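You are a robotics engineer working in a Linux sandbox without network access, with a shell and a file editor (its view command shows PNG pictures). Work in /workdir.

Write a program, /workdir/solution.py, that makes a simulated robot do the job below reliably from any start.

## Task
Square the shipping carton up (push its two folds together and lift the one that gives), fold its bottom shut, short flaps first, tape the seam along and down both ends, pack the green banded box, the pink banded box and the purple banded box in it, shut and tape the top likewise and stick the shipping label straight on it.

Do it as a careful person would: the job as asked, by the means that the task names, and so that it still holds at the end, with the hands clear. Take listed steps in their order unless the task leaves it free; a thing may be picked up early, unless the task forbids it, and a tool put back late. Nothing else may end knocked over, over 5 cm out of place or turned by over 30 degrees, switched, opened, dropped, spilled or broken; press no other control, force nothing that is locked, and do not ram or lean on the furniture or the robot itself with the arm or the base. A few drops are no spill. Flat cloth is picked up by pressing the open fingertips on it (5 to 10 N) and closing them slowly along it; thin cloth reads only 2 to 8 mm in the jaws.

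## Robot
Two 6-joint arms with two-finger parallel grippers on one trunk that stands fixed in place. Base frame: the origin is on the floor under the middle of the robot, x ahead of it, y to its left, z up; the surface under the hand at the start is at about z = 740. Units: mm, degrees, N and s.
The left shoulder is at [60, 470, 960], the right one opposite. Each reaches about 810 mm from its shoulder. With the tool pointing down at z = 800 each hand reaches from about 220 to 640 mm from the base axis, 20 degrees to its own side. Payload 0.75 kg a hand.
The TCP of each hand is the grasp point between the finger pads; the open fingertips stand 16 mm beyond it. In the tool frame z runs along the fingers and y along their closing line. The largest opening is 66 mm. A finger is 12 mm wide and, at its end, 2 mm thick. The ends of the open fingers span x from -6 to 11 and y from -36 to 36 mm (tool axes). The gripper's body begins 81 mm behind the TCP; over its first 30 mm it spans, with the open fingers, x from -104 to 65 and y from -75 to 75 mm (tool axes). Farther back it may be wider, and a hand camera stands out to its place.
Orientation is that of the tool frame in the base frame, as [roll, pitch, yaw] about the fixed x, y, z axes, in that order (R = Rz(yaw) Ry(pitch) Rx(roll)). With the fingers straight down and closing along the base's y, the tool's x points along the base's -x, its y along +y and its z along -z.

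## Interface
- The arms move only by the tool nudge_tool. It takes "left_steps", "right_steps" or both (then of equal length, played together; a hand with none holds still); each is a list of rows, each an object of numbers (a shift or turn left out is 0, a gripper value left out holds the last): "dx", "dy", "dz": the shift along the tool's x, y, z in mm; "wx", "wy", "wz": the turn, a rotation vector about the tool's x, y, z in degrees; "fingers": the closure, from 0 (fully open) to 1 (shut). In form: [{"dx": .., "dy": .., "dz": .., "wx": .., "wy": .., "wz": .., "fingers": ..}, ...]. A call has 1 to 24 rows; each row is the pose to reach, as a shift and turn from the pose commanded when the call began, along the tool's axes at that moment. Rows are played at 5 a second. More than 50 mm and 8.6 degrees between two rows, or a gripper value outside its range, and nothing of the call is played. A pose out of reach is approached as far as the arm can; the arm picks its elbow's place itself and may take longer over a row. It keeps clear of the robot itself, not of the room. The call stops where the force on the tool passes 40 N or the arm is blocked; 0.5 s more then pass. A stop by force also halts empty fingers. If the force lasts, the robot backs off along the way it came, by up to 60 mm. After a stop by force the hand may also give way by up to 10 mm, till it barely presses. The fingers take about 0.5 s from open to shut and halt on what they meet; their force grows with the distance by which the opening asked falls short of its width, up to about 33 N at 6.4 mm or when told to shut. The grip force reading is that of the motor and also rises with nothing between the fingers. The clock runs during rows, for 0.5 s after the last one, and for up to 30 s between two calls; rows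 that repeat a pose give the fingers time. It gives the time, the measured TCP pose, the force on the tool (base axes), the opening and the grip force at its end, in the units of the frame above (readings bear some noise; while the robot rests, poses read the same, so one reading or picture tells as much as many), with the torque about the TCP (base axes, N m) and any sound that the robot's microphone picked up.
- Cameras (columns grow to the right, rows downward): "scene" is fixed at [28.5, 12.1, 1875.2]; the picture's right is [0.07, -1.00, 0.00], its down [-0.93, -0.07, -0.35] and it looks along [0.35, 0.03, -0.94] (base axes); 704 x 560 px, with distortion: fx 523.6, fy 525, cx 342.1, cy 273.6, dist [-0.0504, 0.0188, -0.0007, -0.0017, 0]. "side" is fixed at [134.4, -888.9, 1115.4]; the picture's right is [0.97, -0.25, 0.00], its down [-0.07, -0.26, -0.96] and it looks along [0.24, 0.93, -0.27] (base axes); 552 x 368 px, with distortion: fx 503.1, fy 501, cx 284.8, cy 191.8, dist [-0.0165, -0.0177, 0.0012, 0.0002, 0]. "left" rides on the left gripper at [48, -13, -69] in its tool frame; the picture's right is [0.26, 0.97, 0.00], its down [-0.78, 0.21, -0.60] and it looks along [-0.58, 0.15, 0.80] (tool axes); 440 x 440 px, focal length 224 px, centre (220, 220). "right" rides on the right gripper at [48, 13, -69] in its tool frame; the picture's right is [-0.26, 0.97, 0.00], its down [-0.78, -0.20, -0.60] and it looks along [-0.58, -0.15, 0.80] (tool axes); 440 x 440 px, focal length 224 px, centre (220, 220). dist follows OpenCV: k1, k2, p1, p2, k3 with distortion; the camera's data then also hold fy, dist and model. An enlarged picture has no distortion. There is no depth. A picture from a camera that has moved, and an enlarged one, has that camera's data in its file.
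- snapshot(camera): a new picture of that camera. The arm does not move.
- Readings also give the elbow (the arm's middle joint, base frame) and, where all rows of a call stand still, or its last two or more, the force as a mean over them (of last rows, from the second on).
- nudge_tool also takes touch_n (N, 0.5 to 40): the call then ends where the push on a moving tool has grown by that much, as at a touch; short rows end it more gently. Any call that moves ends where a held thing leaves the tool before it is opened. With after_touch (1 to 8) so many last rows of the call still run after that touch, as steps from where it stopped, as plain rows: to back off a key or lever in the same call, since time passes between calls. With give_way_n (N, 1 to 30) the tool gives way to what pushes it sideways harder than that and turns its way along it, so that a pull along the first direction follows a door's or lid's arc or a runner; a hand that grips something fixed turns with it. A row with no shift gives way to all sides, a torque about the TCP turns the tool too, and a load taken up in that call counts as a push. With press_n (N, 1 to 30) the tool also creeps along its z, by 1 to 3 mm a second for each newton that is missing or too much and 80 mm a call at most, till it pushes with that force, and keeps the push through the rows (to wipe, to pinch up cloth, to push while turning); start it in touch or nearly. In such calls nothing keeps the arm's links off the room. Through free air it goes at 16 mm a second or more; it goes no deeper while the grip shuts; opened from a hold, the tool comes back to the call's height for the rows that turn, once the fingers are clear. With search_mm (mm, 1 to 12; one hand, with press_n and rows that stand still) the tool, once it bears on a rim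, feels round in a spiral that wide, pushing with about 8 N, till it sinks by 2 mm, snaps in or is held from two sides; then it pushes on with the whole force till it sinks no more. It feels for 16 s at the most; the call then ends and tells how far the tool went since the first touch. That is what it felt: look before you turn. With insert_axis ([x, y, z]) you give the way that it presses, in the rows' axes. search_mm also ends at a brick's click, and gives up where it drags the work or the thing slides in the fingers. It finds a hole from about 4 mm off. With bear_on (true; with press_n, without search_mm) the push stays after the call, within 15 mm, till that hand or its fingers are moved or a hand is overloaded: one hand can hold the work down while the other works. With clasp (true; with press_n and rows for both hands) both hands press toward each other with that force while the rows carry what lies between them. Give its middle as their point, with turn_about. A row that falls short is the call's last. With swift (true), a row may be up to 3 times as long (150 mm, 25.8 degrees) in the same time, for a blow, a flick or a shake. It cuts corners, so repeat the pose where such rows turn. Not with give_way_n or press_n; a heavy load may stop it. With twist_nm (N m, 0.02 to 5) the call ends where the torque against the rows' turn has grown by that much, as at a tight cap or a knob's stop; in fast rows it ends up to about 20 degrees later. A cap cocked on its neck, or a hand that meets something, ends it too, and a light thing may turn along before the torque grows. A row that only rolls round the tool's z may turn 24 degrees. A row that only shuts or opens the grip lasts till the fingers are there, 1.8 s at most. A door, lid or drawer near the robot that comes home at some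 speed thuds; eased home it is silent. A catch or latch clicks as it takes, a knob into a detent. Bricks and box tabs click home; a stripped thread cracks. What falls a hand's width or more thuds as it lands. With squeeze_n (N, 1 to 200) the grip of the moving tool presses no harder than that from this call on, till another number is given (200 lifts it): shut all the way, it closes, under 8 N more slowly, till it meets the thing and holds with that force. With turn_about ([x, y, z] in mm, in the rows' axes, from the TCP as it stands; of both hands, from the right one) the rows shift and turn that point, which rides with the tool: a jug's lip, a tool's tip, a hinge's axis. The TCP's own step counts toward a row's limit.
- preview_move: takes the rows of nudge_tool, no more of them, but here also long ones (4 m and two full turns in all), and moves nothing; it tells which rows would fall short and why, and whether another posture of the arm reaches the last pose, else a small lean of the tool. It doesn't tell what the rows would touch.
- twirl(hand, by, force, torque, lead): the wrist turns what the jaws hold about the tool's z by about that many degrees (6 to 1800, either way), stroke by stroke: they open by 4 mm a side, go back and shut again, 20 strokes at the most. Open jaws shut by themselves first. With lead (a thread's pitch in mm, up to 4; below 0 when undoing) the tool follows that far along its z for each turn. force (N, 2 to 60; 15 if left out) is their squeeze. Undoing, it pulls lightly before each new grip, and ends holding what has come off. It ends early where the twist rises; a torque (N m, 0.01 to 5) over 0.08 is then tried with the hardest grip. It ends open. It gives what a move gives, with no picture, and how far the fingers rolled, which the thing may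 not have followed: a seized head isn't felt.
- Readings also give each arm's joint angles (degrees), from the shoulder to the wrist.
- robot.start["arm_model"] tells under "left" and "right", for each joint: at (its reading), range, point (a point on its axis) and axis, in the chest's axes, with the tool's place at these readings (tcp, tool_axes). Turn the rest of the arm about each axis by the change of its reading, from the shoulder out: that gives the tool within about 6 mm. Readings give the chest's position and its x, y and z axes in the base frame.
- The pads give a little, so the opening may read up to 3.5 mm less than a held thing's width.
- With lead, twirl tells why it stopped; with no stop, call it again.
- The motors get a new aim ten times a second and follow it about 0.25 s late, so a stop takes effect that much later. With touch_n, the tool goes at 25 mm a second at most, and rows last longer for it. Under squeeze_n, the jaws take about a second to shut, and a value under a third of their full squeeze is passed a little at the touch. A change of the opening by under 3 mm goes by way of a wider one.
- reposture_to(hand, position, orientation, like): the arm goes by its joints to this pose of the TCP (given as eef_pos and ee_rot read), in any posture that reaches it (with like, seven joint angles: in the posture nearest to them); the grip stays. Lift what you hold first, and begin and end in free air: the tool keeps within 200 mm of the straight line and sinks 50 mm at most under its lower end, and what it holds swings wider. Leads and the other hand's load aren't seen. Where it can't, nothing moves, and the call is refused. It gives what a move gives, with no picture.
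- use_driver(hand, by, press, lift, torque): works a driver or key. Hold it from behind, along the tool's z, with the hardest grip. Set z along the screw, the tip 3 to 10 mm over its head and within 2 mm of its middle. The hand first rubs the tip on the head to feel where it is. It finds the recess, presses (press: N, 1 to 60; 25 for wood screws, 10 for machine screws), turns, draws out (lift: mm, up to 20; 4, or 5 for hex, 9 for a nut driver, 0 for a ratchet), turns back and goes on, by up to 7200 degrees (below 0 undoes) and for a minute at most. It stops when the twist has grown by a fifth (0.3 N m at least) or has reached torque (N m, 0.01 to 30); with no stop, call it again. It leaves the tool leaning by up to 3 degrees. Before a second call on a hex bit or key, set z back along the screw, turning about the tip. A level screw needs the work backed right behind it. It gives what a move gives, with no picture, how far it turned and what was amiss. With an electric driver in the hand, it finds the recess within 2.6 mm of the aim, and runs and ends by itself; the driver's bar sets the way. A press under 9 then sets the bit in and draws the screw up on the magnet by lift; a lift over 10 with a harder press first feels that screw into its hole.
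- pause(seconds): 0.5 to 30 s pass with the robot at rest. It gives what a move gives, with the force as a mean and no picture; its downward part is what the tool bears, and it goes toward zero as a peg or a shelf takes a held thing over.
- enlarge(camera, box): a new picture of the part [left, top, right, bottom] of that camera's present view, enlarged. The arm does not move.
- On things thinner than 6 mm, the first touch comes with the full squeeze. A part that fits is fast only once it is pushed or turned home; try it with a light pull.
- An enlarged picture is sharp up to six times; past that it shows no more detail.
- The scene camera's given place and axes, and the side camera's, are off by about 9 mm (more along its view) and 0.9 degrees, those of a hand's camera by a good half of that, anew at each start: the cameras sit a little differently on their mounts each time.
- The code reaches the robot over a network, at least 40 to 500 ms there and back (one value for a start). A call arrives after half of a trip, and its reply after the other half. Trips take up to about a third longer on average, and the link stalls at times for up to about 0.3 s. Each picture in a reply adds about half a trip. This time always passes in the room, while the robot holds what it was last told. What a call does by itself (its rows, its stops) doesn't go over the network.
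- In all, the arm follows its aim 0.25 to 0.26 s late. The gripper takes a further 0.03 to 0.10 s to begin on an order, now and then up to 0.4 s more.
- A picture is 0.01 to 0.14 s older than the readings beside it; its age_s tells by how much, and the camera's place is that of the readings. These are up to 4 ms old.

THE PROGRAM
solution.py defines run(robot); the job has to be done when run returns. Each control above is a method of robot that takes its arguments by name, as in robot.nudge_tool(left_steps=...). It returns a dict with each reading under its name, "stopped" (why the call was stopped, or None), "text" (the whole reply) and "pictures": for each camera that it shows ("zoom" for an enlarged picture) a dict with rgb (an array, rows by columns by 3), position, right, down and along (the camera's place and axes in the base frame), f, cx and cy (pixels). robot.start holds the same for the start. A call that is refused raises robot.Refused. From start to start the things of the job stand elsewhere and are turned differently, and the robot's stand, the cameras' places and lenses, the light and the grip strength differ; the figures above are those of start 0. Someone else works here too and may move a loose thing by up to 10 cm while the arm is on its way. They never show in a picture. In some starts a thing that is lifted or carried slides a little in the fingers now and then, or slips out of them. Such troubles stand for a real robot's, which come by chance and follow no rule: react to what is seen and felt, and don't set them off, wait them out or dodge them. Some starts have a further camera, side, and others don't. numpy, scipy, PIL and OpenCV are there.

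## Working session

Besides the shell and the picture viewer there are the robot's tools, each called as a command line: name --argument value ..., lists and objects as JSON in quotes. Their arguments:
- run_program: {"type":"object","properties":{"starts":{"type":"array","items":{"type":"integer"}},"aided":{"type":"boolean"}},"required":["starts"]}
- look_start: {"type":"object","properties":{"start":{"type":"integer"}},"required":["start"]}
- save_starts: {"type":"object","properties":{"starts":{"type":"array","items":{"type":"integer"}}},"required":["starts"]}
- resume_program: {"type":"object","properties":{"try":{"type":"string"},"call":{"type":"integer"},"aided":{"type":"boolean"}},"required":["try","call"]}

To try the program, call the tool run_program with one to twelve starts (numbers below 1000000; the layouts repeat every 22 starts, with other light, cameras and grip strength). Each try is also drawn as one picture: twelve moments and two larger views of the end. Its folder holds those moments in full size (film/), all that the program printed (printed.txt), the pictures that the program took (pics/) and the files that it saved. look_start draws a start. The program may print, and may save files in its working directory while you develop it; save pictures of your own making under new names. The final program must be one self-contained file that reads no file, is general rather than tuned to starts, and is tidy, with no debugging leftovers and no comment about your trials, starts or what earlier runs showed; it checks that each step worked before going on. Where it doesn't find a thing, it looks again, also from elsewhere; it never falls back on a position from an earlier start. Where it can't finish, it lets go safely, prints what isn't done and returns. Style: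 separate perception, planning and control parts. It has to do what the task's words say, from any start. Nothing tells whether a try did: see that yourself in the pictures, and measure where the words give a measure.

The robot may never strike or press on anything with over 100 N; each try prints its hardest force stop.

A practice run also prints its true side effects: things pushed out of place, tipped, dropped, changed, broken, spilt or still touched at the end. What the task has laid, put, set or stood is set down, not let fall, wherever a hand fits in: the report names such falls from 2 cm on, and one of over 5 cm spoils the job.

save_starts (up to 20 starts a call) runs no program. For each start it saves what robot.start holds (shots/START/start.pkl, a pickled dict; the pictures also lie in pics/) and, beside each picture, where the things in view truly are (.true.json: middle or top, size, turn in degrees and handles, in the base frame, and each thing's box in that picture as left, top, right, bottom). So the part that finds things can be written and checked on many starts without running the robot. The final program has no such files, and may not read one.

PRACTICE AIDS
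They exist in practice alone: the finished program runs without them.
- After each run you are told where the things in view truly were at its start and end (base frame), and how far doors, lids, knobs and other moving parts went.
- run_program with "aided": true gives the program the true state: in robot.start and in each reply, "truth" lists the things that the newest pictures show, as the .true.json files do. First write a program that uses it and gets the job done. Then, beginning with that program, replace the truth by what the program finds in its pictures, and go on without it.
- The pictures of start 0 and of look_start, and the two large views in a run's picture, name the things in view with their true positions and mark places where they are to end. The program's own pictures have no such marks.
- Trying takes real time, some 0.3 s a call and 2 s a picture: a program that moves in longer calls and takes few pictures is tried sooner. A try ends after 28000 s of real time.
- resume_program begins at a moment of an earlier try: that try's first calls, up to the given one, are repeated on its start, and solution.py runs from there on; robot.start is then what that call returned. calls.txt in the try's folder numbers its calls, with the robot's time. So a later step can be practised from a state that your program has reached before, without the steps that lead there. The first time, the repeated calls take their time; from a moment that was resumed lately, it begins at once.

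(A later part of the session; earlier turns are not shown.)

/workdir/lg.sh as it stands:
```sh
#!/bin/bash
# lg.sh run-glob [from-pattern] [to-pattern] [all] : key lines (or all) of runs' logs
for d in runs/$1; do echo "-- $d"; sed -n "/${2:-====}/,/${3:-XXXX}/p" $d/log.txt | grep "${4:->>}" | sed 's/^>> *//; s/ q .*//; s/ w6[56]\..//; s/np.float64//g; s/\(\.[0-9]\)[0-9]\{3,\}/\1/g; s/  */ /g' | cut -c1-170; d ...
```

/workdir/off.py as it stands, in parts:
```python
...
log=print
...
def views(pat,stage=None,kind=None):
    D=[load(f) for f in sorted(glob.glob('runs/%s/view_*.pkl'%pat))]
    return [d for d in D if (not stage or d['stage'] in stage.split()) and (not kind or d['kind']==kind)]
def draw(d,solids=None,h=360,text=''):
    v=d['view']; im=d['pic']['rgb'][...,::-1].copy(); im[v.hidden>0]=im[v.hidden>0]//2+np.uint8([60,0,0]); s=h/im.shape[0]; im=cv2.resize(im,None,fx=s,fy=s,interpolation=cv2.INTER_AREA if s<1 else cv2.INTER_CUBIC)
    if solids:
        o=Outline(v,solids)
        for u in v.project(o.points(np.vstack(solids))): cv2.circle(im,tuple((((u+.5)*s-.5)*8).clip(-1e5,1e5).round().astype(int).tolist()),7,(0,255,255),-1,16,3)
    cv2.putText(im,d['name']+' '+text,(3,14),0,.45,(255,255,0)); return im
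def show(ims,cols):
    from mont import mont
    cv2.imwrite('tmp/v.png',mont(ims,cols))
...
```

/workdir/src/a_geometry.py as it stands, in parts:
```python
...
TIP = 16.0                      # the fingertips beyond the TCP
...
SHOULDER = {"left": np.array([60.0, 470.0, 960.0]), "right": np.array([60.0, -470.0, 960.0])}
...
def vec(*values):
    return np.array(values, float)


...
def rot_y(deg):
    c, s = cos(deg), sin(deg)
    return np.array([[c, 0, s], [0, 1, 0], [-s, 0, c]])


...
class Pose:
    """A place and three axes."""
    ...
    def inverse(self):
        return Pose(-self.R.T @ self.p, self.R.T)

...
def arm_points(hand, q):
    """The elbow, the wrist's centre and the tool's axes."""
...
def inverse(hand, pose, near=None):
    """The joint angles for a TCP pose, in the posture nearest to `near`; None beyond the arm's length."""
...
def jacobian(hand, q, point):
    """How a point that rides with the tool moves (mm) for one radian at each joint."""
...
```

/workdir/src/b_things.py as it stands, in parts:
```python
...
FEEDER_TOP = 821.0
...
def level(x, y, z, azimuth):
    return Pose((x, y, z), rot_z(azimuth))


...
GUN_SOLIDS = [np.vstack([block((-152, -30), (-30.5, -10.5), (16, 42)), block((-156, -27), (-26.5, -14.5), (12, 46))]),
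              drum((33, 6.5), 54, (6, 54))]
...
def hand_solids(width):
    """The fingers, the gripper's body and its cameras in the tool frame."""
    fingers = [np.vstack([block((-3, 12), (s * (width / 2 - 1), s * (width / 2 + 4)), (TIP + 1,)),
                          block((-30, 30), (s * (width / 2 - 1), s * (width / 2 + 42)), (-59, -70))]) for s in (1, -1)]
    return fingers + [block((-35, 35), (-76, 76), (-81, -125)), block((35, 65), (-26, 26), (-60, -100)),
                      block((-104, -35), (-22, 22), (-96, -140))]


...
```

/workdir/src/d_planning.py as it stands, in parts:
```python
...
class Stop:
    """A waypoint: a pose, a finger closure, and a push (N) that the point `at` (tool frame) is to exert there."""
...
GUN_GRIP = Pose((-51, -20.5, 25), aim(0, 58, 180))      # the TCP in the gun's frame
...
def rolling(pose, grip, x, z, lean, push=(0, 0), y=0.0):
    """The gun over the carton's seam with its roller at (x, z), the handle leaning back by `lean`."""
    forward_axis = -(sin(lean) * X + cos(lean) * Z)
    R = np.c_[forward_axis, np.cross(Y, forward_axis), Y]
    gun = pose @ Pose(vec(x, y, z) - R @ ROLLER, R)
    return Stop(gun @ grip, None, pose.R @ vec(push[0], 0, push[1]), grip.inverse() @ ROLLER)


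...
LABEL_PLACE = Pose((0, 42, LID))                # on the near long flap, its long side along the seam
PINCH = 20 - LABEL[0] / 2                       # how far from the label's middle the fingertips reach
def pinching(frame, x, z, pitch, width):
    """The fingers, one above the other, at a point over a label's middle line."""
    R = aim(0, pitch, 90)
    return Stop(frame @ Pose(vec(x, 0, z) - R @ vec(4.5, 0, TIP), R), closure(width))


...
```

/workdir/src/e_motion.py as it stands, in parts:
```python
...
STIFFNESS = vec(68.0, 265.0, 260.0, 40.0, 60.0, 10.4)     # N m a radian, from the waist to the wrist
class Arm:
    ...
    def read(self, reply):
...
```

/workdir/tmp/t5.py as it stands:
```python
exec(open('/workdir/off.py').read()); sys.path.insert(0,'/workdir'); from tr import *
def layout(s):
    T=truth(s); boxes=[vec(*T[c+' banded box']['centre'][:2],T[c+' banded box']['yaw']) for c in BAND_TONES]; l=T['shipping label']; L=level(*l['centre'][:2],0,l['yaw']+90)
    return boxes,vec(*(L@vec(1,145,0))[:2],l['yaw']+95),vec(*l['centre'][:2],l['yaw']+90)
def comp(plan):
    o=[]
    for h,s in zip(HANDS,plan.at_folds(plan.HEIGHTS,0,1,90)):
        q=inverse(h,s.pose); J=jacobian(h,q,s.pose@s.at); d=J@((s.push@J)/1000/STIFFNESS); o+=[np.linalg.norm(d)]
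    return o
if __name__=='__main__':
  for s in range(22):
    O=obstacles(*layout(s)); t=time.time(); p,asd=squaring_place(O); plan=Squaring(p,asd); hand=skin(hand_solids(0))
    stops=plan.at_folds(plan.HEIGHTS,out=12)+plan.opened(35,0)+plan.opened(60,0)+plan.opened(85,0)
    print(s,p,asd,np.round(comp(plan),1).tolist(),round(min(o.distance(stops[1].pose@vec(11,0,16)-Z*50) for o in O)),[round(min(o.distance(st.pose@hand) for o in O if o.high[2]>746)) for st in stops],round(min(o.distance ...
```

run_program --starts '[30,27,42,33]' --aided true

```text
start 30: the program ran to its end; ended at 1020 s after 436 calls; force stops 0; side effects: parcel label is still touched; picture: runs/059_start30/film.png
truly, at the start (base frame, mm): shipping carton middle [378.0, 106.0, 742.0], turned -77.0 degrees; green banded box middle [373.0, 530.0, 800.0], turned 168.0 degrees; shipping carton inside top [321.0, 93.0, 826.0], turned -77.0 degrees; pink banded box middle [356.0, 431.0, 800.0], turned 170.0 degrees; purple banded box middle [339.0, 333.0, 800.0], turned 172.0 degrees; shipping label middle [399.0, -409.0, 821.0], turned -91.0 degrees; shipping carton back bottom flap middle [311.0, -78.0, 751.0], turned to -0.0 degrees (shut 90.0, open 0.0); shipping carton back wall middle [415.0, -54.0, 751.0], turned to 178.0 degrees (shut 90.0, open 0.0); goods board middle [356.0, 431.0, 743.0], turned 170.0 degrees; shipping carton front bottom flap middle [274.0, 82.0, 742.0], turned to 0.0 degrees (shut 90.0, open 0.0); shipping carton back top flap middle [519.0, -30.0, 751.0], turned to 0.0 degrees (shut 90.0, open 0.0); shipping carton left bottom flap middle [269.0, 120.0, 749.0], turned to 0.0 degrees (shut 90.0, open 0.0); shipping carton left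 wall middle [369.0, 143.0, 749.0], turned to 2.0 degrees (shut 90.0, open 0.0); shipping carton front top flap middle [481.0, 130.0, 742.0], turned to 0.0 degrees (shut 90.0, open 0.0); red tape gun middle [400.0, -267.0, 775.0], turned 4.0 degrees; shipping carton left top flap middle [469.0, 166.0, 749.0], turned to 0.0 degrees (shut 90.0, open 0.0)
truly, at the end (base frame, mm): shipping carton middle [405.0, 37.0, 806.0], turned -41.0 degrees; green banded box middle [419.0, -78.0, 801.0], turned -130.0 degrees; shipping carton inside top [350.0, -27.0, 748.0], turned -41.0 degrees; pink banded box middle [286.0, 34.0, 801.0], turned -129.0 degrees; purple banded box middle [351.0, -25.0, 797.0], turned -131.0 degrees; shipping label middle [313.0, -353.0, 1079.0], turned 36.0 degrees; label feeder middle [426.0, -410.0, 783.0], turned -91.0 degrees; shipping carton back top flap middle [327.0, -63.0, 871.0], turned to 90.3 degrees (shut 90.0, open 0.0); shipping carton right top flap middle [412.0, -83.0, 867.0], turned to 90.0 degrees (shut 90.0, open 0.0); red tape gun middle [416.0, -259.0, 775.0], turned 5.0 degrees; tape gun board middle [416.0, -339.0, 743.0], turned -91.0 degrees; shipping carton left top flap middle [293.0, 25.0, 867.0], turned to 90.0 degrees (shut 90.0, open 0.0); goods board middle [356.0, 431.0, 743.0], turned 170.0 degrees; shipping carton back wall middle [300.0, -95.0, 806.0], turned to 92.3 degrees (shut 90.0, open 0.0); shipping carton front top flap middle [378.0, 5.0, 871.0], turned to 90.1 degrees (shut 90.0, open 0.0); shipping carton right wall middle [444.0, -109.0, 806.0], turned to 87.7 degrees (shut 90.0, open 0.0)
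truly, parts that move: shipping carton back bottom flap turns from 90 (shut) to 0 (open) degrees: -0 at the start, -1.9 to 90.4 on the way, 90 at the end; shipping carton back wall turns from 90 (shut) to 0 (open) degrees: 178 at the start, 45 to 178 on the way, 92.3 at the end; shipping carton front bottom flap turns from 90 (shut) to 0 (open) degrees: 0 at the start, -1.3 to 90.5 on the way, 90 at the end; shipping carton back top flap turns from 90 (shut) to 0 (open) degrees: 0 at the start, -1.5 to 90.3 on the way, 90.3 at the end; shipping carton left bottom flap turns from 90 (shut) to 0 (open) degrees: 0 at the start, 0 to 154.6 on the way, 89.7 at the end; shipping carton left wall turns from 90 (shut) to 0 (open) degrees: 2 at the start, 2 to 135 on the way, 87.7 at the end; shipping carton front top flap turns from 90 (shut) to 0 (open) degrees: 0 at the start, -1.8 to 90.3 on the way, 90.1 at the end; shipping carton left top flap turns from 90 (shut) to 0 (open) degrees: 0 at the start, 0 to 100.8 on the way, 90 at the end

start 27: the program ran to its end; ended at 883 s after 382 calls; force stops 2, the hardest at 44 N; side effects: tape gun is still touched; picture: runs/059_start27/film.png
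truly, at the start (base frame, mm): shipping carton middle [441.0, 99.0, 742.0], turned -87.0 degrees; green banded box middle [397.0, 390.0, 800.0], turned -65.0 degrees; shipping carton inside top [383.0, 95.0, 826.0], turned -87.0 degrees; pink banded box middle [486.0, 435.0, 800.0], turned -63.0 degrees; purple banded box middle [575.0, 480.0, 800.0], turned -61.0 degrees; shipping label middle [399.0, -405.0, 821.0], turned -88.0 degrees; shipping carton back bottom flap middle [344.0, -72.0, 751.0], turned to 0.0 degrees (shut 90.0, open 0.0); shipping carton right bottom flap middle [350.0, -109.0, 745.0], turned to -0.0 degrees (shut 90.0, open 0.0); shipping carton front bottom flap middle [335.0, 93.0, 742.0], turned to 0.0 degrees (shut 90.0, open 0.0); shipping carton back wall middle [451.0, -66.0, 751.0], turned to 178.0 degrees (shut 90.0, open 0.0); shipping carton left bottom flap middle [336.0, 130.0, 749.0], turned to 0.0 degrees (shut 90.0, open 0.0); red tape gun middle [393.0, -263.0, 775.0], turned 7.0 degrees; shipping carton left wall middle [439.0, 136.0, 749.0], turned to 2.0 degrees (shut 90.0, open 0.0); goods board middle [486.0, 435.0, 743.0], turned -63.0 degrees; shipping carton back top flap middle [557.0, -60.0, 751.0], turned to 0.0 degrees (shut 90.0, open 0.0); shipping carton front top flap middle [547.0, 105.0, 742.0], turned to 0.0 degrees (shut 90.0, open 0.0)
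truly, at the end (base frame, mm): shipping carton middle [477.0, 61.0, 806.0], turned -63.0 degrees; green banded box middle [445.0, -48.0, 801.0], turned 28.0 degrees; shipping carton inside top [403.0, 22.0, 748.0], turned -63.0 degrees; pink banded box middle [367.0, 103.0, 801.0], turned 30.0 degrees; purple banded box middle [405.0, 25.0, 797.0], turned 28.0 degrees; shipping label middle [399.0, -405.0, 821.0], turned -88.0 degrees; red tape gun middle [422.0, -247.0, 775.0], turned 7.0 degrees; tape gun board middle [412.0, -335.0, 743.0], turned -88.0 degrees; label feeder middle [425.0, -404.0, 783.0], turned -88.0 degrees; shipping carton right wall middle [459.0, -87.0, 806.0], turned to 89.1 degrees (shut 90.0, open 0.0); shipping carton right bottom flap middle [439.0, -50.0, 745.0], turned to 89.7 degrees (shut 90.0, open 0.0); shipping carton right top flap middle [439.0, -50.0, 869.0], turned to 87.8 degrees (shut 90.0, open 0.0); shipping carton back wall middle [329.0, -19.0, 806.0], turned to 90.9 degrees (shut 90.0, open 0.0); shipping carton back bottom flap middle [366.0, 0.0, 742.0], turned to 90.0 degrees (shut 90.0, open 0.0); shipping carton back top flap middle [357.0, -5.0, 899.0], turned to 48.6 degrees (shut 90.0, open 0.0); shipping carton front bottom flap middle [440.0, 41.0, 742.0], turned to 90.0 degrees (shut 90.0, open 0.0)
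truly, parts that move: shipping carton back bottom flap turns from 90 (shut) to 0 (open) degrees: 0 at the start, -1.5 to 90.4 on the way, 90 at the end; shipping carton right bottom flap turns from 90 (shut) to 0 (open) degrees: -0 at the start, -0 to 145.1 on the way, 89.7 at the end; shipping carton front bottom flap turns from 90 (shut) to 0 (open) degrees: 0 at the start, -1.4 to 90.5 on the way, 90 at the end; shipping carton back wall turns from 90 (shut) to 0 (open) degrees: 178 at the start, 45 to 178 on the way, 90.9 at the end; shipping carton left bottom flap turns from 90 (shut) to 0 (open) degrees: 0 at the start, 0 to 157.4 on the way, 89.7 at the end; shipping carton left wall turns from 90 (shut) to 0 (open) degrees: 2 at the start, 2 to 135 on the way, 89.1 at the end; shipping carton back top flap turns from 90 (shut) to 0 (open) degrees: 0 at the start, -1.5 to 90.3 on the way, 48.6 at the end; shipping carton front top flap turns from 90 (shut) to 0 (open) degrees: 0 at the start, -1.4 to 90.5 on the way, 52.6 at the end
TROUBLE in put_gun_back2 the robot stopped in row 4 (right hand): the force on the tool passed its limit at 44 N (the readings are from after the stop); the commanded pose is now the measured one

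start 42: the program ran to its end; ended at 931 s after 397 calls; force stops 2, the hardest at 40 N; side effects: none; picture: runs/059_start42/film.png
truly, at the start (base frame, mm): shipping carton middle [412.0, 102.0, 742.0], turned -80.0 degrees; green banded box middle [566.0, 355.0, 800.0], turned 83.0 degrees; shipping carton inside top [354.0, 92.0, 826.0], turned -80.0 degrees; pink banded box middle [466.0, 363.0, 800.0], turned 85.0 degrees; purple banded box middle [366.0, 371.0, 800.0], turned 87.0 degrees; shipping label middle [433.0, -405.0, 821.0], turned -76.0 degrees; goods board middle [466.0, 363.0, 743.0], turned 85.0 degrees; shipping carton back bottom flap middle [336.0, -79.0, 752.0], turned to 0.0 degrees (shut 90.0, open 0.0); shipping carton left wall middle [405.0, 139.0, 749.0], turned to 2.0 degrees (shut 90.0, open 0.0); shipping carton right bottom flap middle [347.0, -115.0, 745.0], turned to -0.0 degrees (shut 90.0, open 0.0); shipping carton left top flap middle [506.0, 158.0, 749.0], turned to 0.0 degrees (shut 90.0, open 0.0); shipping carton front bottom flap middle [307.0, 83.0, 742.0], turned to 0.0 degrees (shut 90.0, open 0.0); shipping carton back wall middle [441.0, -60.0, 752.0], turned to 178.0 degrees (shut 90.0, open 0.0); shipping carton left bottom flap middle [304.0, 121.0, 749.0], turned to 0.0 degrees (shut 90.0, open 0.0); shipping carton front top flap middle [517.0, 121.0, 742.0], turned to 0.0 degrees (shut 90.0, open 0.0); red tape gun middle [397.0, -268.0, 775.0], turned 19.0 degrees
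truly, at the end (base frame, mm): shipping carton middle [405.0, 39.0, 806.0], turned -37.0 degrees; green banded box middle [417.0, -67.0, 801.0], turned -125.0 degrees; shipping carton inside top [354.0, -28.0, 748.0], turned -37.0 degrees; pink banded box middle [281.0, 25.0, 801.0], turned -127.0 degrees; purple banded box middle [351.0, -28.0, 797.0], turned -127.0 degrees; shipping label middle [433.0, -405.0, 821.0], turned -76.0 degrees; label feeder middle [458.0, -399.0, 783.0], turned -76.0 degrees; tape gun board middle [430.0, -334.0, 743.0], turned -76.0 degrees; red tape gun middle [411.0, -255.0, 775.0], turned 10.0 degrees; shipping carton right wall middle [451.0, -102.0, 806.0], turned to 89.9 degrees (shut 90.0, open 0.0); shipping carton back wall middle [303.0, -96.0, 806.0], turned to 90.1 degrees (shut 90.0, open 0.0); shipping carton right top flap middle [418.0, -77.0, 867.0], turned to 89.8 degrees (shut 90.0, open 0.0); shipping carton right bottom flap middle [418.0, -77.0, 745.0], turned to 89.7 degrees (shut 90.0, open 0.0); shipping carton back top flap middle [329.0, -62.0, 871.0], turned to 89.9 degrees (shut 90.0, open 0.0); shipping carton back bottom flap middle [329.0, -62.0, 742.0], turned to 90.0 degrees (shut 90.0, open 0.0); shipping carton left top flap middle [290.0, 20.0, 867.0], turned to 89.8 degrees (shut 90.0, open 0.0)
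truly, parts that move: shipping carton back bottom flap turns from 90 (shut) to 0 (open) degrees: 0 at the start, 0 to 90.5 on the way, 90 at the end; shipping carton left wall turns from 90 (shut) to 0 (open) degrees: 2 at the start, 2 to 135 on the way, 89.9 at the end; shipping carton right bottom flap turns from 90 (shut) to 0 (open) degrees: -0 at the start, -0 to 150.4 on the way, 89.7 at the end; shipping carton left top flap turns from 90 (shut) to 0 (open) degrees: 0 at the start, 0 to 100.5 on the way, 89.8 at the end; shipping carton front bottom flap turns from 90 (shut) to 0 (open) degrees: 0 at the start, 0 to 90.5 on the way, 90 at the end; shipping carton back wall turns from 90 (shut) to 0 (open) degrees: 178 at the start, 45 to 178 on the way, 90.1 at the end; shipping carton left bottom flap turns from 90 (shut) to 0 (open) degrees: 0 at the start, 0 to 153.1 on the way, 89.7 at the end; shipping carton front top flap turns from 90 (shut) to 0 (open) degrees: 0 at the start, -1.4 to 90.3 on the way, 90.1 at the end
TROUBLE in take_label the robot stopped in row 2 (right hand): the force on the tool passed its limit at 40 N (the readings are from after the stop); the commanded pose is now the measured one

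start 33: the program ran to its end; ended at 913 s after 433 calls; force stops 1, the hardest at 40 N; side effects: none; picture: runs/059_start33/film.png
truly, at the start (base frame, mm): shipping carton middle [438.0, 74.0, 742.0], turned -87.0 degrees; green banded box middle [592.0, 386.0, 800.0], turned 57.0 degrees; shipping carton inside top [379.0, 71.0, 826.0], turned -87.0 degrees; pink banded box middle [506.0, 438.0, 800.0], turned 59.0 degrees; purple banded box middle [420.0, 489.0, 800.0], turned 61.0 degrees; shipping label middle [413.0, -422.0, 821.0], turned -88.0 degrees; shipping carton back bottom flap middle [340.0, -97.0, 752.0], turned to 0.0 degrees (shut 90.0, open 0.0); shipping carton front bottom flap middle [331.0, 68.0, 742.0], turned to 0.0 degrees (shut 90.0, open 0.0); shipping carton back wall middle [447.0, -91.0, 752.0], turned to 178.0 degrees (shut 90.0, open 0.0); shipping carton left bottom flap middle [333.0, 106.0, 749.0], turned to 0.0 degrees (shut 90.0, open 0.0); shipping carton right bottom flap middle [346.0, -134.0, 745.0], turned to 0.0 degrees (shut 90.0, open 0.0); shipping carton left wall middle [435.0, 111.0, 749.0], turned to 2.0 degrees (shut 90.0, open 0.0); shipping carton back top flap middle [553.0, -85.0, 752.0], turned to 0.0 degrees (shut 90.0, open 0.0); shipping carton front top flap middle [544.0, 80.0, 742.0], turned to 0.0 degrees (shut 90.0, open 0.0); shipping carton left top flap middle [538.0, 117.0, 749.0], turned to 0.0 degrees (shut 90.0, open 0.0); shipping carton right top flap middle [551.0, -123.0, 745.0], turned to -0.0 degrees (shut 90.0, open 0.0)
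truly, at the end (base frame, mm): shipping carton middle [417.0, 45.0, 806.0], turned -38.0 degrees; green banded box middle [431.0, -67.0, 801.0], turned 53.0 degrees; shipping carton inside top [364.0, -21.0, 748.0], turned -38.0 degrees; pink banded box middle [302.0, 34.0, 801.0], turned 53.0 degrees; purple banded box middle [364.0, -20.0, 797.0], turned 52.0 degrees; shipping label middle [352.0, -61.0, 873.0], turned 52.0 degrees; red tape gun middle [415.0, -276.0, 775.0], turned 6.0 degrees; label feeder middle [440.0, -421.0, 783.0], turned -88.0 degrees; shipping carton back top flap middle [341.0, -57.0, 871.0], turned to 90.0 degrees (shut 90.0, open 0.0); shipping carton right top flap middle [428.0, -73.0, 867.0], turned to 89.8 degrees (shut 90.0, open 0.0); tape gun board middle [426.0, -352.0, 743.0], turned -88.0 degrees; shipping carton back wall middle [315.0, -90.0, 806.0], turned to 91.6 degrees (shut 90.0, open 0.0); shipping carton left top flap middle [304.0, 28.0, 867.0], turned to 89.8 degrees (shut 90.0, open 0.0); shipping carton front top flap middle [391.0, 12.0, 871.0], turned to 90.1 degrees (shut 90.0, open 0.0); shipping carton right wall middle [461.0, -99.0, 806.0], turned to 88.4 degrees (shut 90.0, open 0.0); shipping carton left wall middle [270.0, 53.0, 806.0], turned to 88.4 degrees (shut 90.0, open 0.0)
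truly, parts that move: shipping carton back bottom flap turns from 90 (shut) to 0 (open) degrees: 0 at the start, -1 to 90.3 on the way, 90 at the end; shipping carton front bottom flap turns from 90 (shut) to 0 (open) degrees: 0 at the start, -1.4 to 90.4 on the way, 90 at the end; shipping carton back wall turns from 90 (shut) to 0 (open) degrees: 178 at the start, 45 to 178 on the way, 91.6 at the end; shipping carton left bottom flap turns from 90 (shut) to 0 (open) degrees: 0 at the start, 0 to 157.3 on the way, 89.7 at the end; shipping carton right bottom flap turns from 90 (shut) to 0 (open) degrees: 0 at the start, 0 to 142.1 on the way, 89.7 at the end; shipping carton left wall turns from 90 (shut) to 0 (open) degrees: 2 at the start, 2 to 135 on the way, 88.4 at the end; shipping carton back top flap turns from 90 (shut) to 0 (open) degrees: 0 at the start, -1.5 to 90.3 on the way, 90 at the end; shipping carton front top flap turns from 90 (shut) to 0 (open) degrees: 0 at the start, -0.1 to 90.3 on the way, 90.1 at the end
```

```bash
cd /workdir && cat > sm.sh <<'E'
#!/bin/bash
# sm.sh run-glob : compact summary
for d in runs/$1; do echo "-- $d"; grep ">>" $d/log.txt | sed 's/^>> *//; s/np.float64//g; s/\(\.[0-9]\)[0-9]\{3,\}/\1/g; s/  */ /g; s/\[ /[/g' | awk '/^====/{st=$2; next} /TROUBLE|!!|heard|wall|again|NOTE|width|rise .*(18|20) /{printf "%s: %s\n", st, substr($0,1,95)}' | grep -v "${2:-XXXX}"; done
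E
chmod +x sm.sh; ./sm.sh '059*' 'box width\|gun width'; cat > tmp/a.py <<'E'
exec(open('/workdir/off.py').read())
ims=[]
for s in ('30','33'):
    for d in views('059_start'+s,'last')[1:]+views('059_start'+s,'flip','hand'): ims.append(draw(d,None,300))
show(ims,5)
E
python3 tmp/a.py
```

```text
-- runs/059_start27
square: rise 20 9 span 409.3
square: rise 90 18 span 386.8
tape: wall [14.6 1.8 0.2]
tape: wall [14.7 0.9 1.8]
tape: wall [-7.8 -1.6 14.4]
tape: wall [-8.1 -2.4 13. ]
tape: lid 84.7 heard rrr| rrrrrrrrrrr| rr|
take_gun2: !! #332 ['stopped in row 13 (right hand): the held thing left the tool; the commanded pose is n
tape2: wall [59.7 0.1 9.8]
tape2: wall [59.6 0.3 8.8]
tape2: wall [-44.6 -5.2 14.2]
tape2: wall [-45.7 -5.2 13.8]
tape2: lid 34.6 heard | | |
put_gun_back2: !! #381 ['stopped in row 23 (right hand): the force on the tool passed its limit at 43 N (the r
put_gun_back2: !! #382 ['stopped in row 4 (right hand): the force on the tool passed its limit at 44 N (the re
put_gun_back2: TROUBLE the robot stopped in row 4 (right hand): the force on the tool passed its limit at 44 N
-- runs/059_start30
square: rise 20 9 span 411.0
square: rise 90 18 span 388.2
tape: wall [20.8 -0.5 2.7]
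tape: wall [21.7 0.8 2.4]
tape: wall [-17.1 -0.9 12.1]
tape: wall [-17.5 -0.9 11.3]
tape: lid 83.5 heard r| srrrrrrrrrrr| rr|
tape2: wall [22.7 0.8 4.1]
tape2: wall [23. 1.3 3.7]
tape2: wall [-12.9 -3.3 10.9]
tape2: wall [-14.1 -3.4 10.2]
tape2: lid 84.2 heard r| srrrrrrrrrrr| rrsr|
take_label: label width 0.8
take_label: !! #398 ["right hand out of reach, approached as far as the arm can: row 7 (row 7: the arm can'
stick_label: !! #400 ["right hand out of reach, approached as far as the arm can: row 1 (row 1: the arm can'
stick_label: !! #401 ["right hand out of reach, approached as far as the arm can: row 1 (row 1: the arm can'
stick_label: !! #403 ["right hand out of reach, approached as far as the arm can: row 1 (row 1: the arm can'
stick_label: !! #404 ["right hand out of reach, approached as far as the arm can: row 1 (row 1: the arm can'
stick_label: !! #405 ["right hand out of reach, approached as far as the arm can: row 1 (row 1: the arm can'
stick_label: !! #427 ['right hand out of reach, approached as far as the arm can: row 16 (row 16: joint 4 at
-- runs/059_start33
square: rise 20 9 span 410.5
square: rise 90 18 span 385.8
square: !! #72 ['stopped in row 13 (left hand): the force on the tool passed its limit at 40 N (the rea
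tape: wall [19.3 -0.8 -4.8]
tape: wall [20.4 -0.4 -6.2]
tape: wall [-10. -3. 8.5]
tape: wall [-10.4 -3.5 10.9]
tape: lid 77.8 heard rr| rrrrrrrrrrr| rr|
tape2: wall [18.9 1.8 0.8]
tape2: wall [19.2 2. 1.6]
tape2: wall [-8.1 0.2 4.9]
tape2: wall [-9.3 -0.5 4.6]
tape2: lid 79.7 heard rrr| rrrrrrrrrr| rrsr|
take_label: label width 4.2
-- runs/059_start42
square: rise 20 9 span 410.7
square: rise 90 18 span 387.9
tape: wall [17.2 -0.5 2.1]
tape: wall [17.7 0. 1.8]
tape: wall [-9.9 -4.2 14.7]
tape: wall [-10.1 -4.9 14.7]
tape: lid 82.5 heard rrr| rrrrrrrrrrr| rrr|
tape2: wall [17.3 -0.8 3.2]
tape2: wall [17.5 -0.2 2. ]
tape2: wall [-9. 0.6 9.5]
tape2: wall [-10.1 0.1 9. ]
tape2: lid 82.3 heard rrr| rrrrrrrrrrr| rrsr|
take_label: !! #393 ["right hand out of reach, approached as far as the arm can: row 10 (row 10: the arm ca
take_label: !! #394 ["right hand out of reach, approached as far as the arm can: row 1 (row 1: the arm can'
take_label: !! #396 ['stopped in row 2 (right hand): the force on the tool passed its limit at 40 N (the re
take_label: !! #397 ['stopped in row 2 (right hand): the force on the tool passed its limit at 40 N (the re
take_label: TROUBLE the robot stopped in row 2 (right hand): the force on the tool passed its limit at 40 N
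```

View /workdir/tmp/v.png

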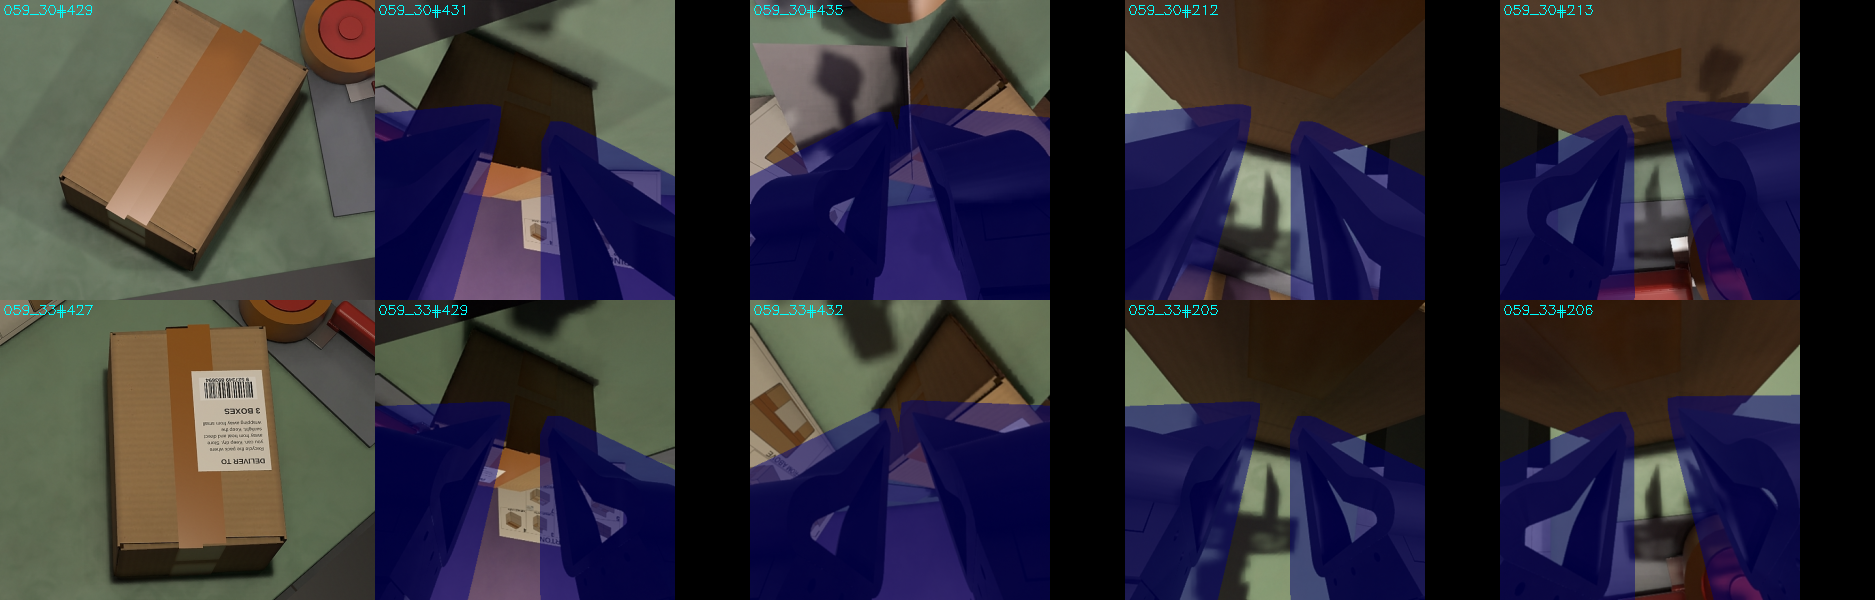

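```bash
cd /workdir && for s in 30 33 42; do sed -n '/==== tape #/,/==== put_gun/p' runs/059_start$s/log.txt | grep -v " l tip" | grep -B7 -m2 "wall" | sed 's/ q .*//; s/  */ /g' | tail -9; done; ./lg.sh 059_start27 "==== take_gun2" "==== tape2" . | tail -12;  sed -n '/==== take_label/,/#400/p' runs/059_start30/log.txt | cut -c1-250 | sed 's/  */ /g'; grep "true" runs/059_start{30,42}/log.txt | grep "az 1[2-5]\|az -[2-5]" | cut -c1-100
```

```text
 #153 t382 r tip 563 -126 1065 err -0.4 0.9 -2.7 r0.6 F 6 5 -9 w22.0
 #154 t383 r tip 563 -126 1065 err -1.7 1.0 -2.5 r0.7 F 2 3 -11 w22.0
 #155 t384 r tip 563 -126 1065 err 0.9 0.9 0.7 r0.1 F 10 4 -7 w22.0
 #156 t386 r tip 550 -119 1065 err -8.5 8.3 1.7 r1.9 F 20 5 -3 w23.0
 !! ['heard: rip']
 #157 t388 r tip 550 -119 1085 err -11.0 10.2 -0.7 r2.8 F 8 -2 -12 w23.5
>> wall [20.8 -0.5 2.7]
 #158 t390 r tip 550 -119 1109 err -12.3 10.5 -0.9 r2.8 F 6 0 -11 w23.5
>> wall [21.7 0.8 2.4]
 #149 t342 r tip 561 -137 1067 err 1.3 0.4 2.7 r0.6 F 12 4 -3 w21.6
 #150 t343 r tip 561 -137 1067 err 1.5 -0.1 0.9 r0.3 F 13 5 -4 w21.6
 #151 t344 r tip 548 -129 1067 err -5.3 7.3 -4.5 r2.5 F 18 3 -4 w22.3
 !! ['heard: rip']
 #152 t346 r tip 548 -129 1087 err -7.3 10.1 -9.1 r2.9 F 9 0 -10 w22.3
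>> wall [19.3 -0.8 -4.8]
 #153 t348 r tip 548 -129 1111 err -8.7 11.2 -10.1 r2.9 F 9 -1 -10 w22.3
 !! ['heard: rip']
>> wall [20.4 -0.4 -6.2]
 #156 t381 r tip 553 -144 1061 err -0.1 1.2 -4.5 r0.4 F 18 7 -4 w21.8
 #157 t382 r tip 553 -144 1061 err 0.1 0.6 -2.2 r0.4 F 2 1 -11 w21.8
 #158 t384 r tip 541 -136 1061 err -6.8 6.8 3.9 r1.5 F 19 3 -4 w22.4
 !! ['heard: rip']
 #159 t386 r tip 541 -136 1081 err -8.1 8.3 -1.0 r2.4 F 6 0 -12 w23.1
>> wall [17.2 -0.5 2.1]
 #160 t388 r tip 541 -136 1105 err -8.7 8.1 -1.4 r2.4 F 7 0 -12 w23.1
 !! ['heard: rip, rip']
>> wall [17.7 0. 1.8]
 #326 t754 r tip 369 -282 807 err -1.0 3.3 0.7 r0.5 F -1 1 3 w45.6
 #327 t755 r tip 369 -282 807 err -0.7 1.0 -1.3 r0.5 F -1 1 2 w45.6
 #328 t756 r tip 369 -282 807 err 0.2 -0.5 0.4 r0.3 F 6 4 -4 w45.6
 #329 t758 r tip 369 -282 757 err 2.4 1.0 1.4 r0.4 F -4 -4 5 w45.6
gun width 21.8
grip [-47.3 -20.5 26.3]
 #332 t763 r tip 400 -236 913 err -41.1 -30.8 -88.3 r42.2 F 4 3 0 w0.0
!! #332 ['stopped in row 13 (right hand): the held thing left the tool; the commanded pose is now the measured one']
 #333 t766 r tip 400 -236 913 err -6.2 0.0 1.3 r1.8 F -11 -5 -2 w0.0
 #333 t766 l tip 320 320 1080 err 0.0 -2.0 -1.0 r0.6 F 0 -1 4 w0.1
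 #334 t769 r tip 463 -218 989 err -4.5 1.3 0.4 r1.8 F 8 1 -3 w0.0
==== tape2 #335 t769
>> ==== take_label #385 t915
 #386 t920 r tip 386 -402 911 err -0.8 3.8 -3.6 r1.0 F 2 0 6 w35.8 q 18 -11 133 -16 39 112
>> homed [ 406.3 -402.1 -0.3] [ 406.6 -401.4 -0.2] 0.69 0.98
 #388 t925 r tip 355 -406 889 err 0.8 4.2 1.9 r1.4 F 6 4 -3 w35.8 q 34 -14 166 42 -36 66
 #389 t926 r tip 335 -406 829 err 0.8 6.1 0.0 r1.4 F 3 2 4 w35.8 q 40 12 170 30 -59 92
 #390 t927 r tip 335 -406 829 err 0.0 1.7 -0.0 r0.6 F 3 4 5 w35.8 q 40 13 170 31 -61 91
 #391 t929 r tip 335 -406 829 err 0.1 3.5 0.3 r0.9 F 2 4 -9 w35.8 q 40 12 170 30 -60 92
 #392 t930 r tip 335 -406 829 err -0.3 -1.2 -0.2 r0.6 F 2 0 4 w35.8 q 40 13 170 31 -60 91
 #393 t932 r tip 370 -406 821 err 0.9 1.7 -1.7 r0.6 F -5 -1 4 w35.8 q 30 17 164 21 -59 90
 #394 t933 r tip 370 -406 821 err -0.2 0.0 0.3 r0.3 F 4 0 -13 w35.8 q 31 16 164 22 -58 89
>> label width 0.8
 #396 t939 r tip 350 -406 921 err -0.5 -2.0 -1.4 r0.5 F 1 0 -5 w0.2 q 35 -26 165 62 -31 43
 #398 t942 r tip 450 -380 990 err -47.5 71.8 -29.9 r30.3 F -6 -3 -1 w0.2 q 28 -19 146 28 -1 69
>> !! #398 ["right hand out of reach, approached as far as the arm can: row 7 (row 7: the arm can't take that pose from this posture; short by 7.0 mm and 3.0 degrees)"]
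>> ==== stick_label #398 t942
>> #399 true [352.3 -28.8 806.3] az 138.9 up [ 0 0 100] th 88 baB=90 baT=90 frT=90 leT=90 riT=90
>> seen [354.9 -20.2 139.6 88.6] 1.00 0.86
 #400 t943 r tip 347 -63 982 err 55.7 -245.0 -21.7 r122.2 F -5 -3 -1 w0.2 q 28 -19 146 29 -1 68
runs/059_start30/log.txt:>>     #141 true [355.7 -30.4 888.2] az 148.0 up [   0    0 -100] th 88 baB
runs/059_start30/log.txt:>>     #193 true [355.3 -30.  888. ] az 148.2 up [   0    0 -100] th 88 baB
runs/059_start30/log.txt:>>     #195 true [355.3 -30.1 888. ] az 148.2 up [   0    0 -100] th 88 baB
runs/059_start30/log.txt:>>     #336 true [352.5 -29.  806.2] az 138.9 up [  0   0 100] th 88 baB=90
runs/059_start30/log.txt:>>     #399 true [352.3 -28.8 806.3] az 138.9 up [  0   0 100] th 88 baB=90
runs/059_start30/log.txt:>>     #428 true [352.4 -29.  806.3] az 139.0 up [  0   0 100] th 88 baT=90
runs/059_start30/log.txt:>>     #429 true [352.4 -29.  806.3] az 139.0 up [  0   0 100] th 88 baT=90
runs/059_start42/log.txt:>>     #145 true [355.5 -26.3 888.1] az 145.6 up [   0    0 -100] th 90 baB
runs/059_start42/log.txt:>>     #194 true [354.6 -26.6 888. ] az 145.4 up [   0    0 -100] th 90 baB
runs/059_start42/log.txt:>>     #196 true [354.6 -26.7 887.9] az 145.5 up [   0    0 -100] th 90 baB
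runs/059_start42/log.txt:>>     #340 true [354.2 -28.6 806.2] az 142.8 up [  0   0 100] th 90 riB=90
```

```bash
cd /workdir && cat > tmp/a.py <<'E'
exec(open('/workdir/off.py').read())
for zc in (888,806):
  for az in (140,148):
    pose=level(358,-25,zc,az)
    for lean in (-15,-30,-40,-50,-60):
        o=[]
        for x,z in ((-152,14),(-136,14),(-136,58),(-134,82)):
            s=rolling(pose,GUN_GRIP,x,z,lean); q=inverse('right',s.pose)
            if q is None: o.append('none'); continue
            J=jacobian('right',q,s.pose@s.at); c=pose.R[:,0]@J@((pose.R[:,0]@J)/1000/STIFFNESS)
            o.append('%s r%.0f c%.1f'%(q.round().astype(int),np.linalg.norm(arm_points('right',q)[1]-SHOULDER['right']),c))
        print(zc,az,lean,o[0],o[2])
E
python3 tmp/a.py
```

```text
888 140 -15 [ 21  13  89  56  40 -53] r472 c8.5 [ 23  10  84  48  43 -42] r488 c8.5
888 140 -30 [ 14  21  83  67  51 -53] r490 c7.4 [ 15  18  80  62  53 -45] r499 c7.4
888 140 -40 [ 10  28  80  72  58 -52] r501 c6.5 [ 11  24  78  69  58 -45] r506 c6.6
888 140 -50 [  7  35  76  77  64 -50] r512 c5.8 [  8  30  76  75  64 -44] r512 c5.8
888 140 -60 [  5  42  73  82  69 -47] r521 c5.2 [  6  36  74  81  68 -42] r517 c5.2
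888 148 -15 [ 21  21  76  55  49 -54] r511 c8.5 [ 23  19  72  50  52 -46] r523 c8.6
888 148 -30 [ 15  32  67  63  60 -49] r537 c7.4 [ 16  28  64  60  62 -43] r543 c7.4
888 148 -40 [ 12  39  60  68  66 -45] r552 c6.6 [ 13  35  59  66  67 -39] r555 c6.6
888 148 -50 [ 10  47  53  72  71 -40] r566 c5.9 [ 11  42  54  71  72 -36] r565 c5.9
888 148 -60 [  8  55  46  77  76 -35] r578 c5.3 [  9  49  50  76  76 -32] r572 c5.3
806 140 -15 [ 21  18  98  73  34 -74] r440 c8.3 [ 23  13  96  63  35 -61] r449 c8.4
806 140 -30 [ 14  27  91  78  47 -70] r466 c7.3 [ 15  22  90  73  47 -62] r468 c7.3
806 140 -40 [ 10  35  85  80  55 -66] r484 c6.5 [ 11  29  86  77  55 -60] r482 c6.5
806 140 -50 [  7  42  80  83  62 -62] r501 c5.8 [  8  36  82  81  61 -57] r495 c5.8
806 140 -60 [  5  50  74  86  68 -57] r518 c5.3 [  6  43  78  85  67 -54] r507 c5.2
806 148 -15 [ 21  25  86  67  42 -71] r482 c8.4 [ 23  21  84  61  43 -62] r487 c8.5
806 148 -30 [ 15  36  75  71  55 -63] r515 c7.4 [ 16  31  75  68  55 -57] r515 c7.4
806 148 -40 [ 12  44  67  73  62 -58] r536 c6.6 [ 13  39  68  71  62 -53] r532 c6.6
806 148 -50 [ 10  53  58  76  69 -51] r557 c5.9 [ 11  47  62  75  68 -48] r549 c5.9
806 148 -60 [  8  63  48  79  74 -44] r575 c5.3 [  9  55  55  79  73 -42] r563 c5.3
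```

```bash
cd /workdir && cat > tmp/a.py <<'E'
exec(open('/workdir/tmp/t5.py').read().split("if __name__")[0])
def info(s,pose=None):
    q=inverse('right',s.pose)
    if q is None: return 'none'
    return '%s r%.0f'%(q.round().astype(int),np.linalg.norm(arm_points('right',q)[1]-SHOULDER['right']))
for zc,az in ((888,150),(888,144),(806,148),(806,139)):
    pose=level(358,-25,zc,az)
    for lean in (56,62,68): print(zc,az,lean,*[info(rolling(pose,GUN_GRIP,x,z,lean)) for x,z in ((152,62),(136,5))],(rolling(pose,GUN_GRIP,152,5,lean).pose@np.vstack(hand_solids(22))).min(0),(rolling(pose,GUN_GRIP,152,5,lean).pose@GUN_GRIP.inverse()@np.vstack(GUN_SOLIDS)).min(0))
def sk(s,d): return Stop(s.pose@Pose(vec(4.5,0,TIP))@Pose(R=rot_y(-d))@Pose(-vec(4.5,0,TIP)))
for d in (15,25):
  for s in (0,1,5,8,10,16,20):
    l=layout(s)[2]; f=level(*l[:2],FEEDER_TOP,l[2]); print(d,s,l,info(sk(pinching(f,PINCH,0,32,0),d)),info(sk(pinching(f,PINCH-35,8,32,0),d)))
  for az in (139,148): f=level(358,-25,806,az)@LABEL_PLACE; print(az,*[info(sk(pinching(f,*a,0),d)) for a in ((-22,110,32),(-47,8,25),(-100,16,25))])
E
python3 tmp/a.py
```

```text
888 150 56 [103  31  68 -75  69  32] r535 [101  32  78 -79  65  43] r507 [-49.4   9.1 970.3] [ 20.8  28.6 947.4]
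888 150 62 [104  35  66 -78  71  31] r539 [103  36  75 -82  68  41] r514 [-66.7  19.3 950. ] [  5.   34.1 941.3]
888 150 68 [106  39  64 -82  74  29] r543 [104  40  73 -85  71  39] r521 [-81.1  26.2 929. ] [ -8.5  39.2 934.2]
888 144 56 [101  41  50 -72  75  26] r572 [100  40  63 -76  71  38] r546 [-29.8  40.2 970.3] [ 41.   43.2 947.4]
888 144 62 [102  46  46 -76  77  23] r579 [101  45  59 -79  74  35] r554 [-45.9  51.1 950. ] [ 26.2  49.7 941.3]
888 144 68 [103  50  42 -79  79  20] r584 [102  49  55 -82  76  31] r562 [-59.4  59.3 929. ] [ 13.6  55.8 934.2]
806 148 56 [102  38  71 -79  68  44] r526 [101  41  78 -83  65  54] r507 [-43.4  19.5 888.3] [ 27.1  33.5 865.4]
806 148 62 [104  43  67 -81  71  41] r535 [102  46  74 -85  69  51] r518 [-60.3  30.  868. ] [ 11.6  39.4 859.3]
806 148 68 [105  47  64 -84  74  38] r543 [104  51  69 -87  72  47] r530 [-74.3  37.3 847. ] [ -1.6  44.8 852.2]
806 139 56 [100  53  42 -74  77  32] r584 [ 98  53  54 -77  73  43] r565 [-10.2  65.7 888.3] [ 60.4  54.8 865.4]
806 139 62 [101  60  33 -76  80  26] r595 [100  59  46 -79  76  37] r578 [-25.2  77.1 868. ] [ 46.6  62.1 859.3]
806 139 68 [102  70  19 -78  83  16] r605 [101  66  38 -81  79  31] r590 [-37.8  86.2 847. ] [ 34.9  68.8 852.2]
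15 0 [ 406. -404.    2.] [  40   16  158 -121   56 -104] r172 [  49   13  164 -113   58 -103] r145
15 1 [ 513. -417.    0.] [  24   22  140 -129   46 -116] r262 [  27   17  147 -126   49 -114] r229
15 5 [ 399. -405.    2.] [  42   16  159 -120   57 -104] r166 [  51   13  165 -112   58 -102] r140
15 8 [ 400. -409.   -1.] [  43   16  158 -116   57 -105] r174 [  52   13  163 -107   58 -104] r149
15 10 [ 412. -404.   13.] [  27   16  163 -148   58 -100] r150 [  32   12  169 -144   61  -98] r116
15 16 [ 454. -413.   -2.] [  33   18  149 -121   52 -111] r217 [  39   15  155 -116   54 -110] r188
15 20 [ 433. -405.   14.] [  23   16  159 -153   55 -102] r167 [  25   12  166 -151   58 -100] r132
139 [ 32  25  88  61  78 -28] r477 [ 28  39  90  68  79 -44] r470 [ 22  41  83  64  85 -42] r492
148 [ 32  31  77  58  88 -29] r510 [ 28  45  77  63  88 -41] r510 [ 23  50  66  60  95 -38] r538
25 0 [ 406. -404.    2.] [  47   20  152 -102   59 -114] r204 [  54   16  157  -95   60 -113] r180
25 1 [ 513. -417.    0.] [  29   25  135 -110   52 -127] r287 [  33   21  141 -107   54 -124] r257
25 5 [ 399. -405.    2.] [  48   19  153 -101   60 -113] r199 [  56   16  158  -94   61 -112] r175
25 8 [ 400. -409.   -1.] [  48   20  151  -97   60 -115] r207 [  56   16  156  -90   61 -114] r185
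25 10 [ 412. -404.   13.] [  38   19  158 -124   59 -108] r173 [  44   15  164 -120   61 -105] r141
25 16 [ 454. -413.   -2.] [  38   22  143 -102   57 -121] r247 [  44   18  149  -98   59 -120] r221
25 20 [ 433. -405.   14.] [  33   19  156 -130   58 -110] r186 [  38   15  162 -127   60 -107] r153
139 [ 32  19  98  68  68 -35] r439 [ 27  34 100  77  71 -52] r432 [ 21  36  94  72  76 -49] r455
148 [ 31  25  89  64  77 -35] r473 [ 27  40  89  70  79 -49] r473 [ 22  44  79  66  85 -45] r503
```

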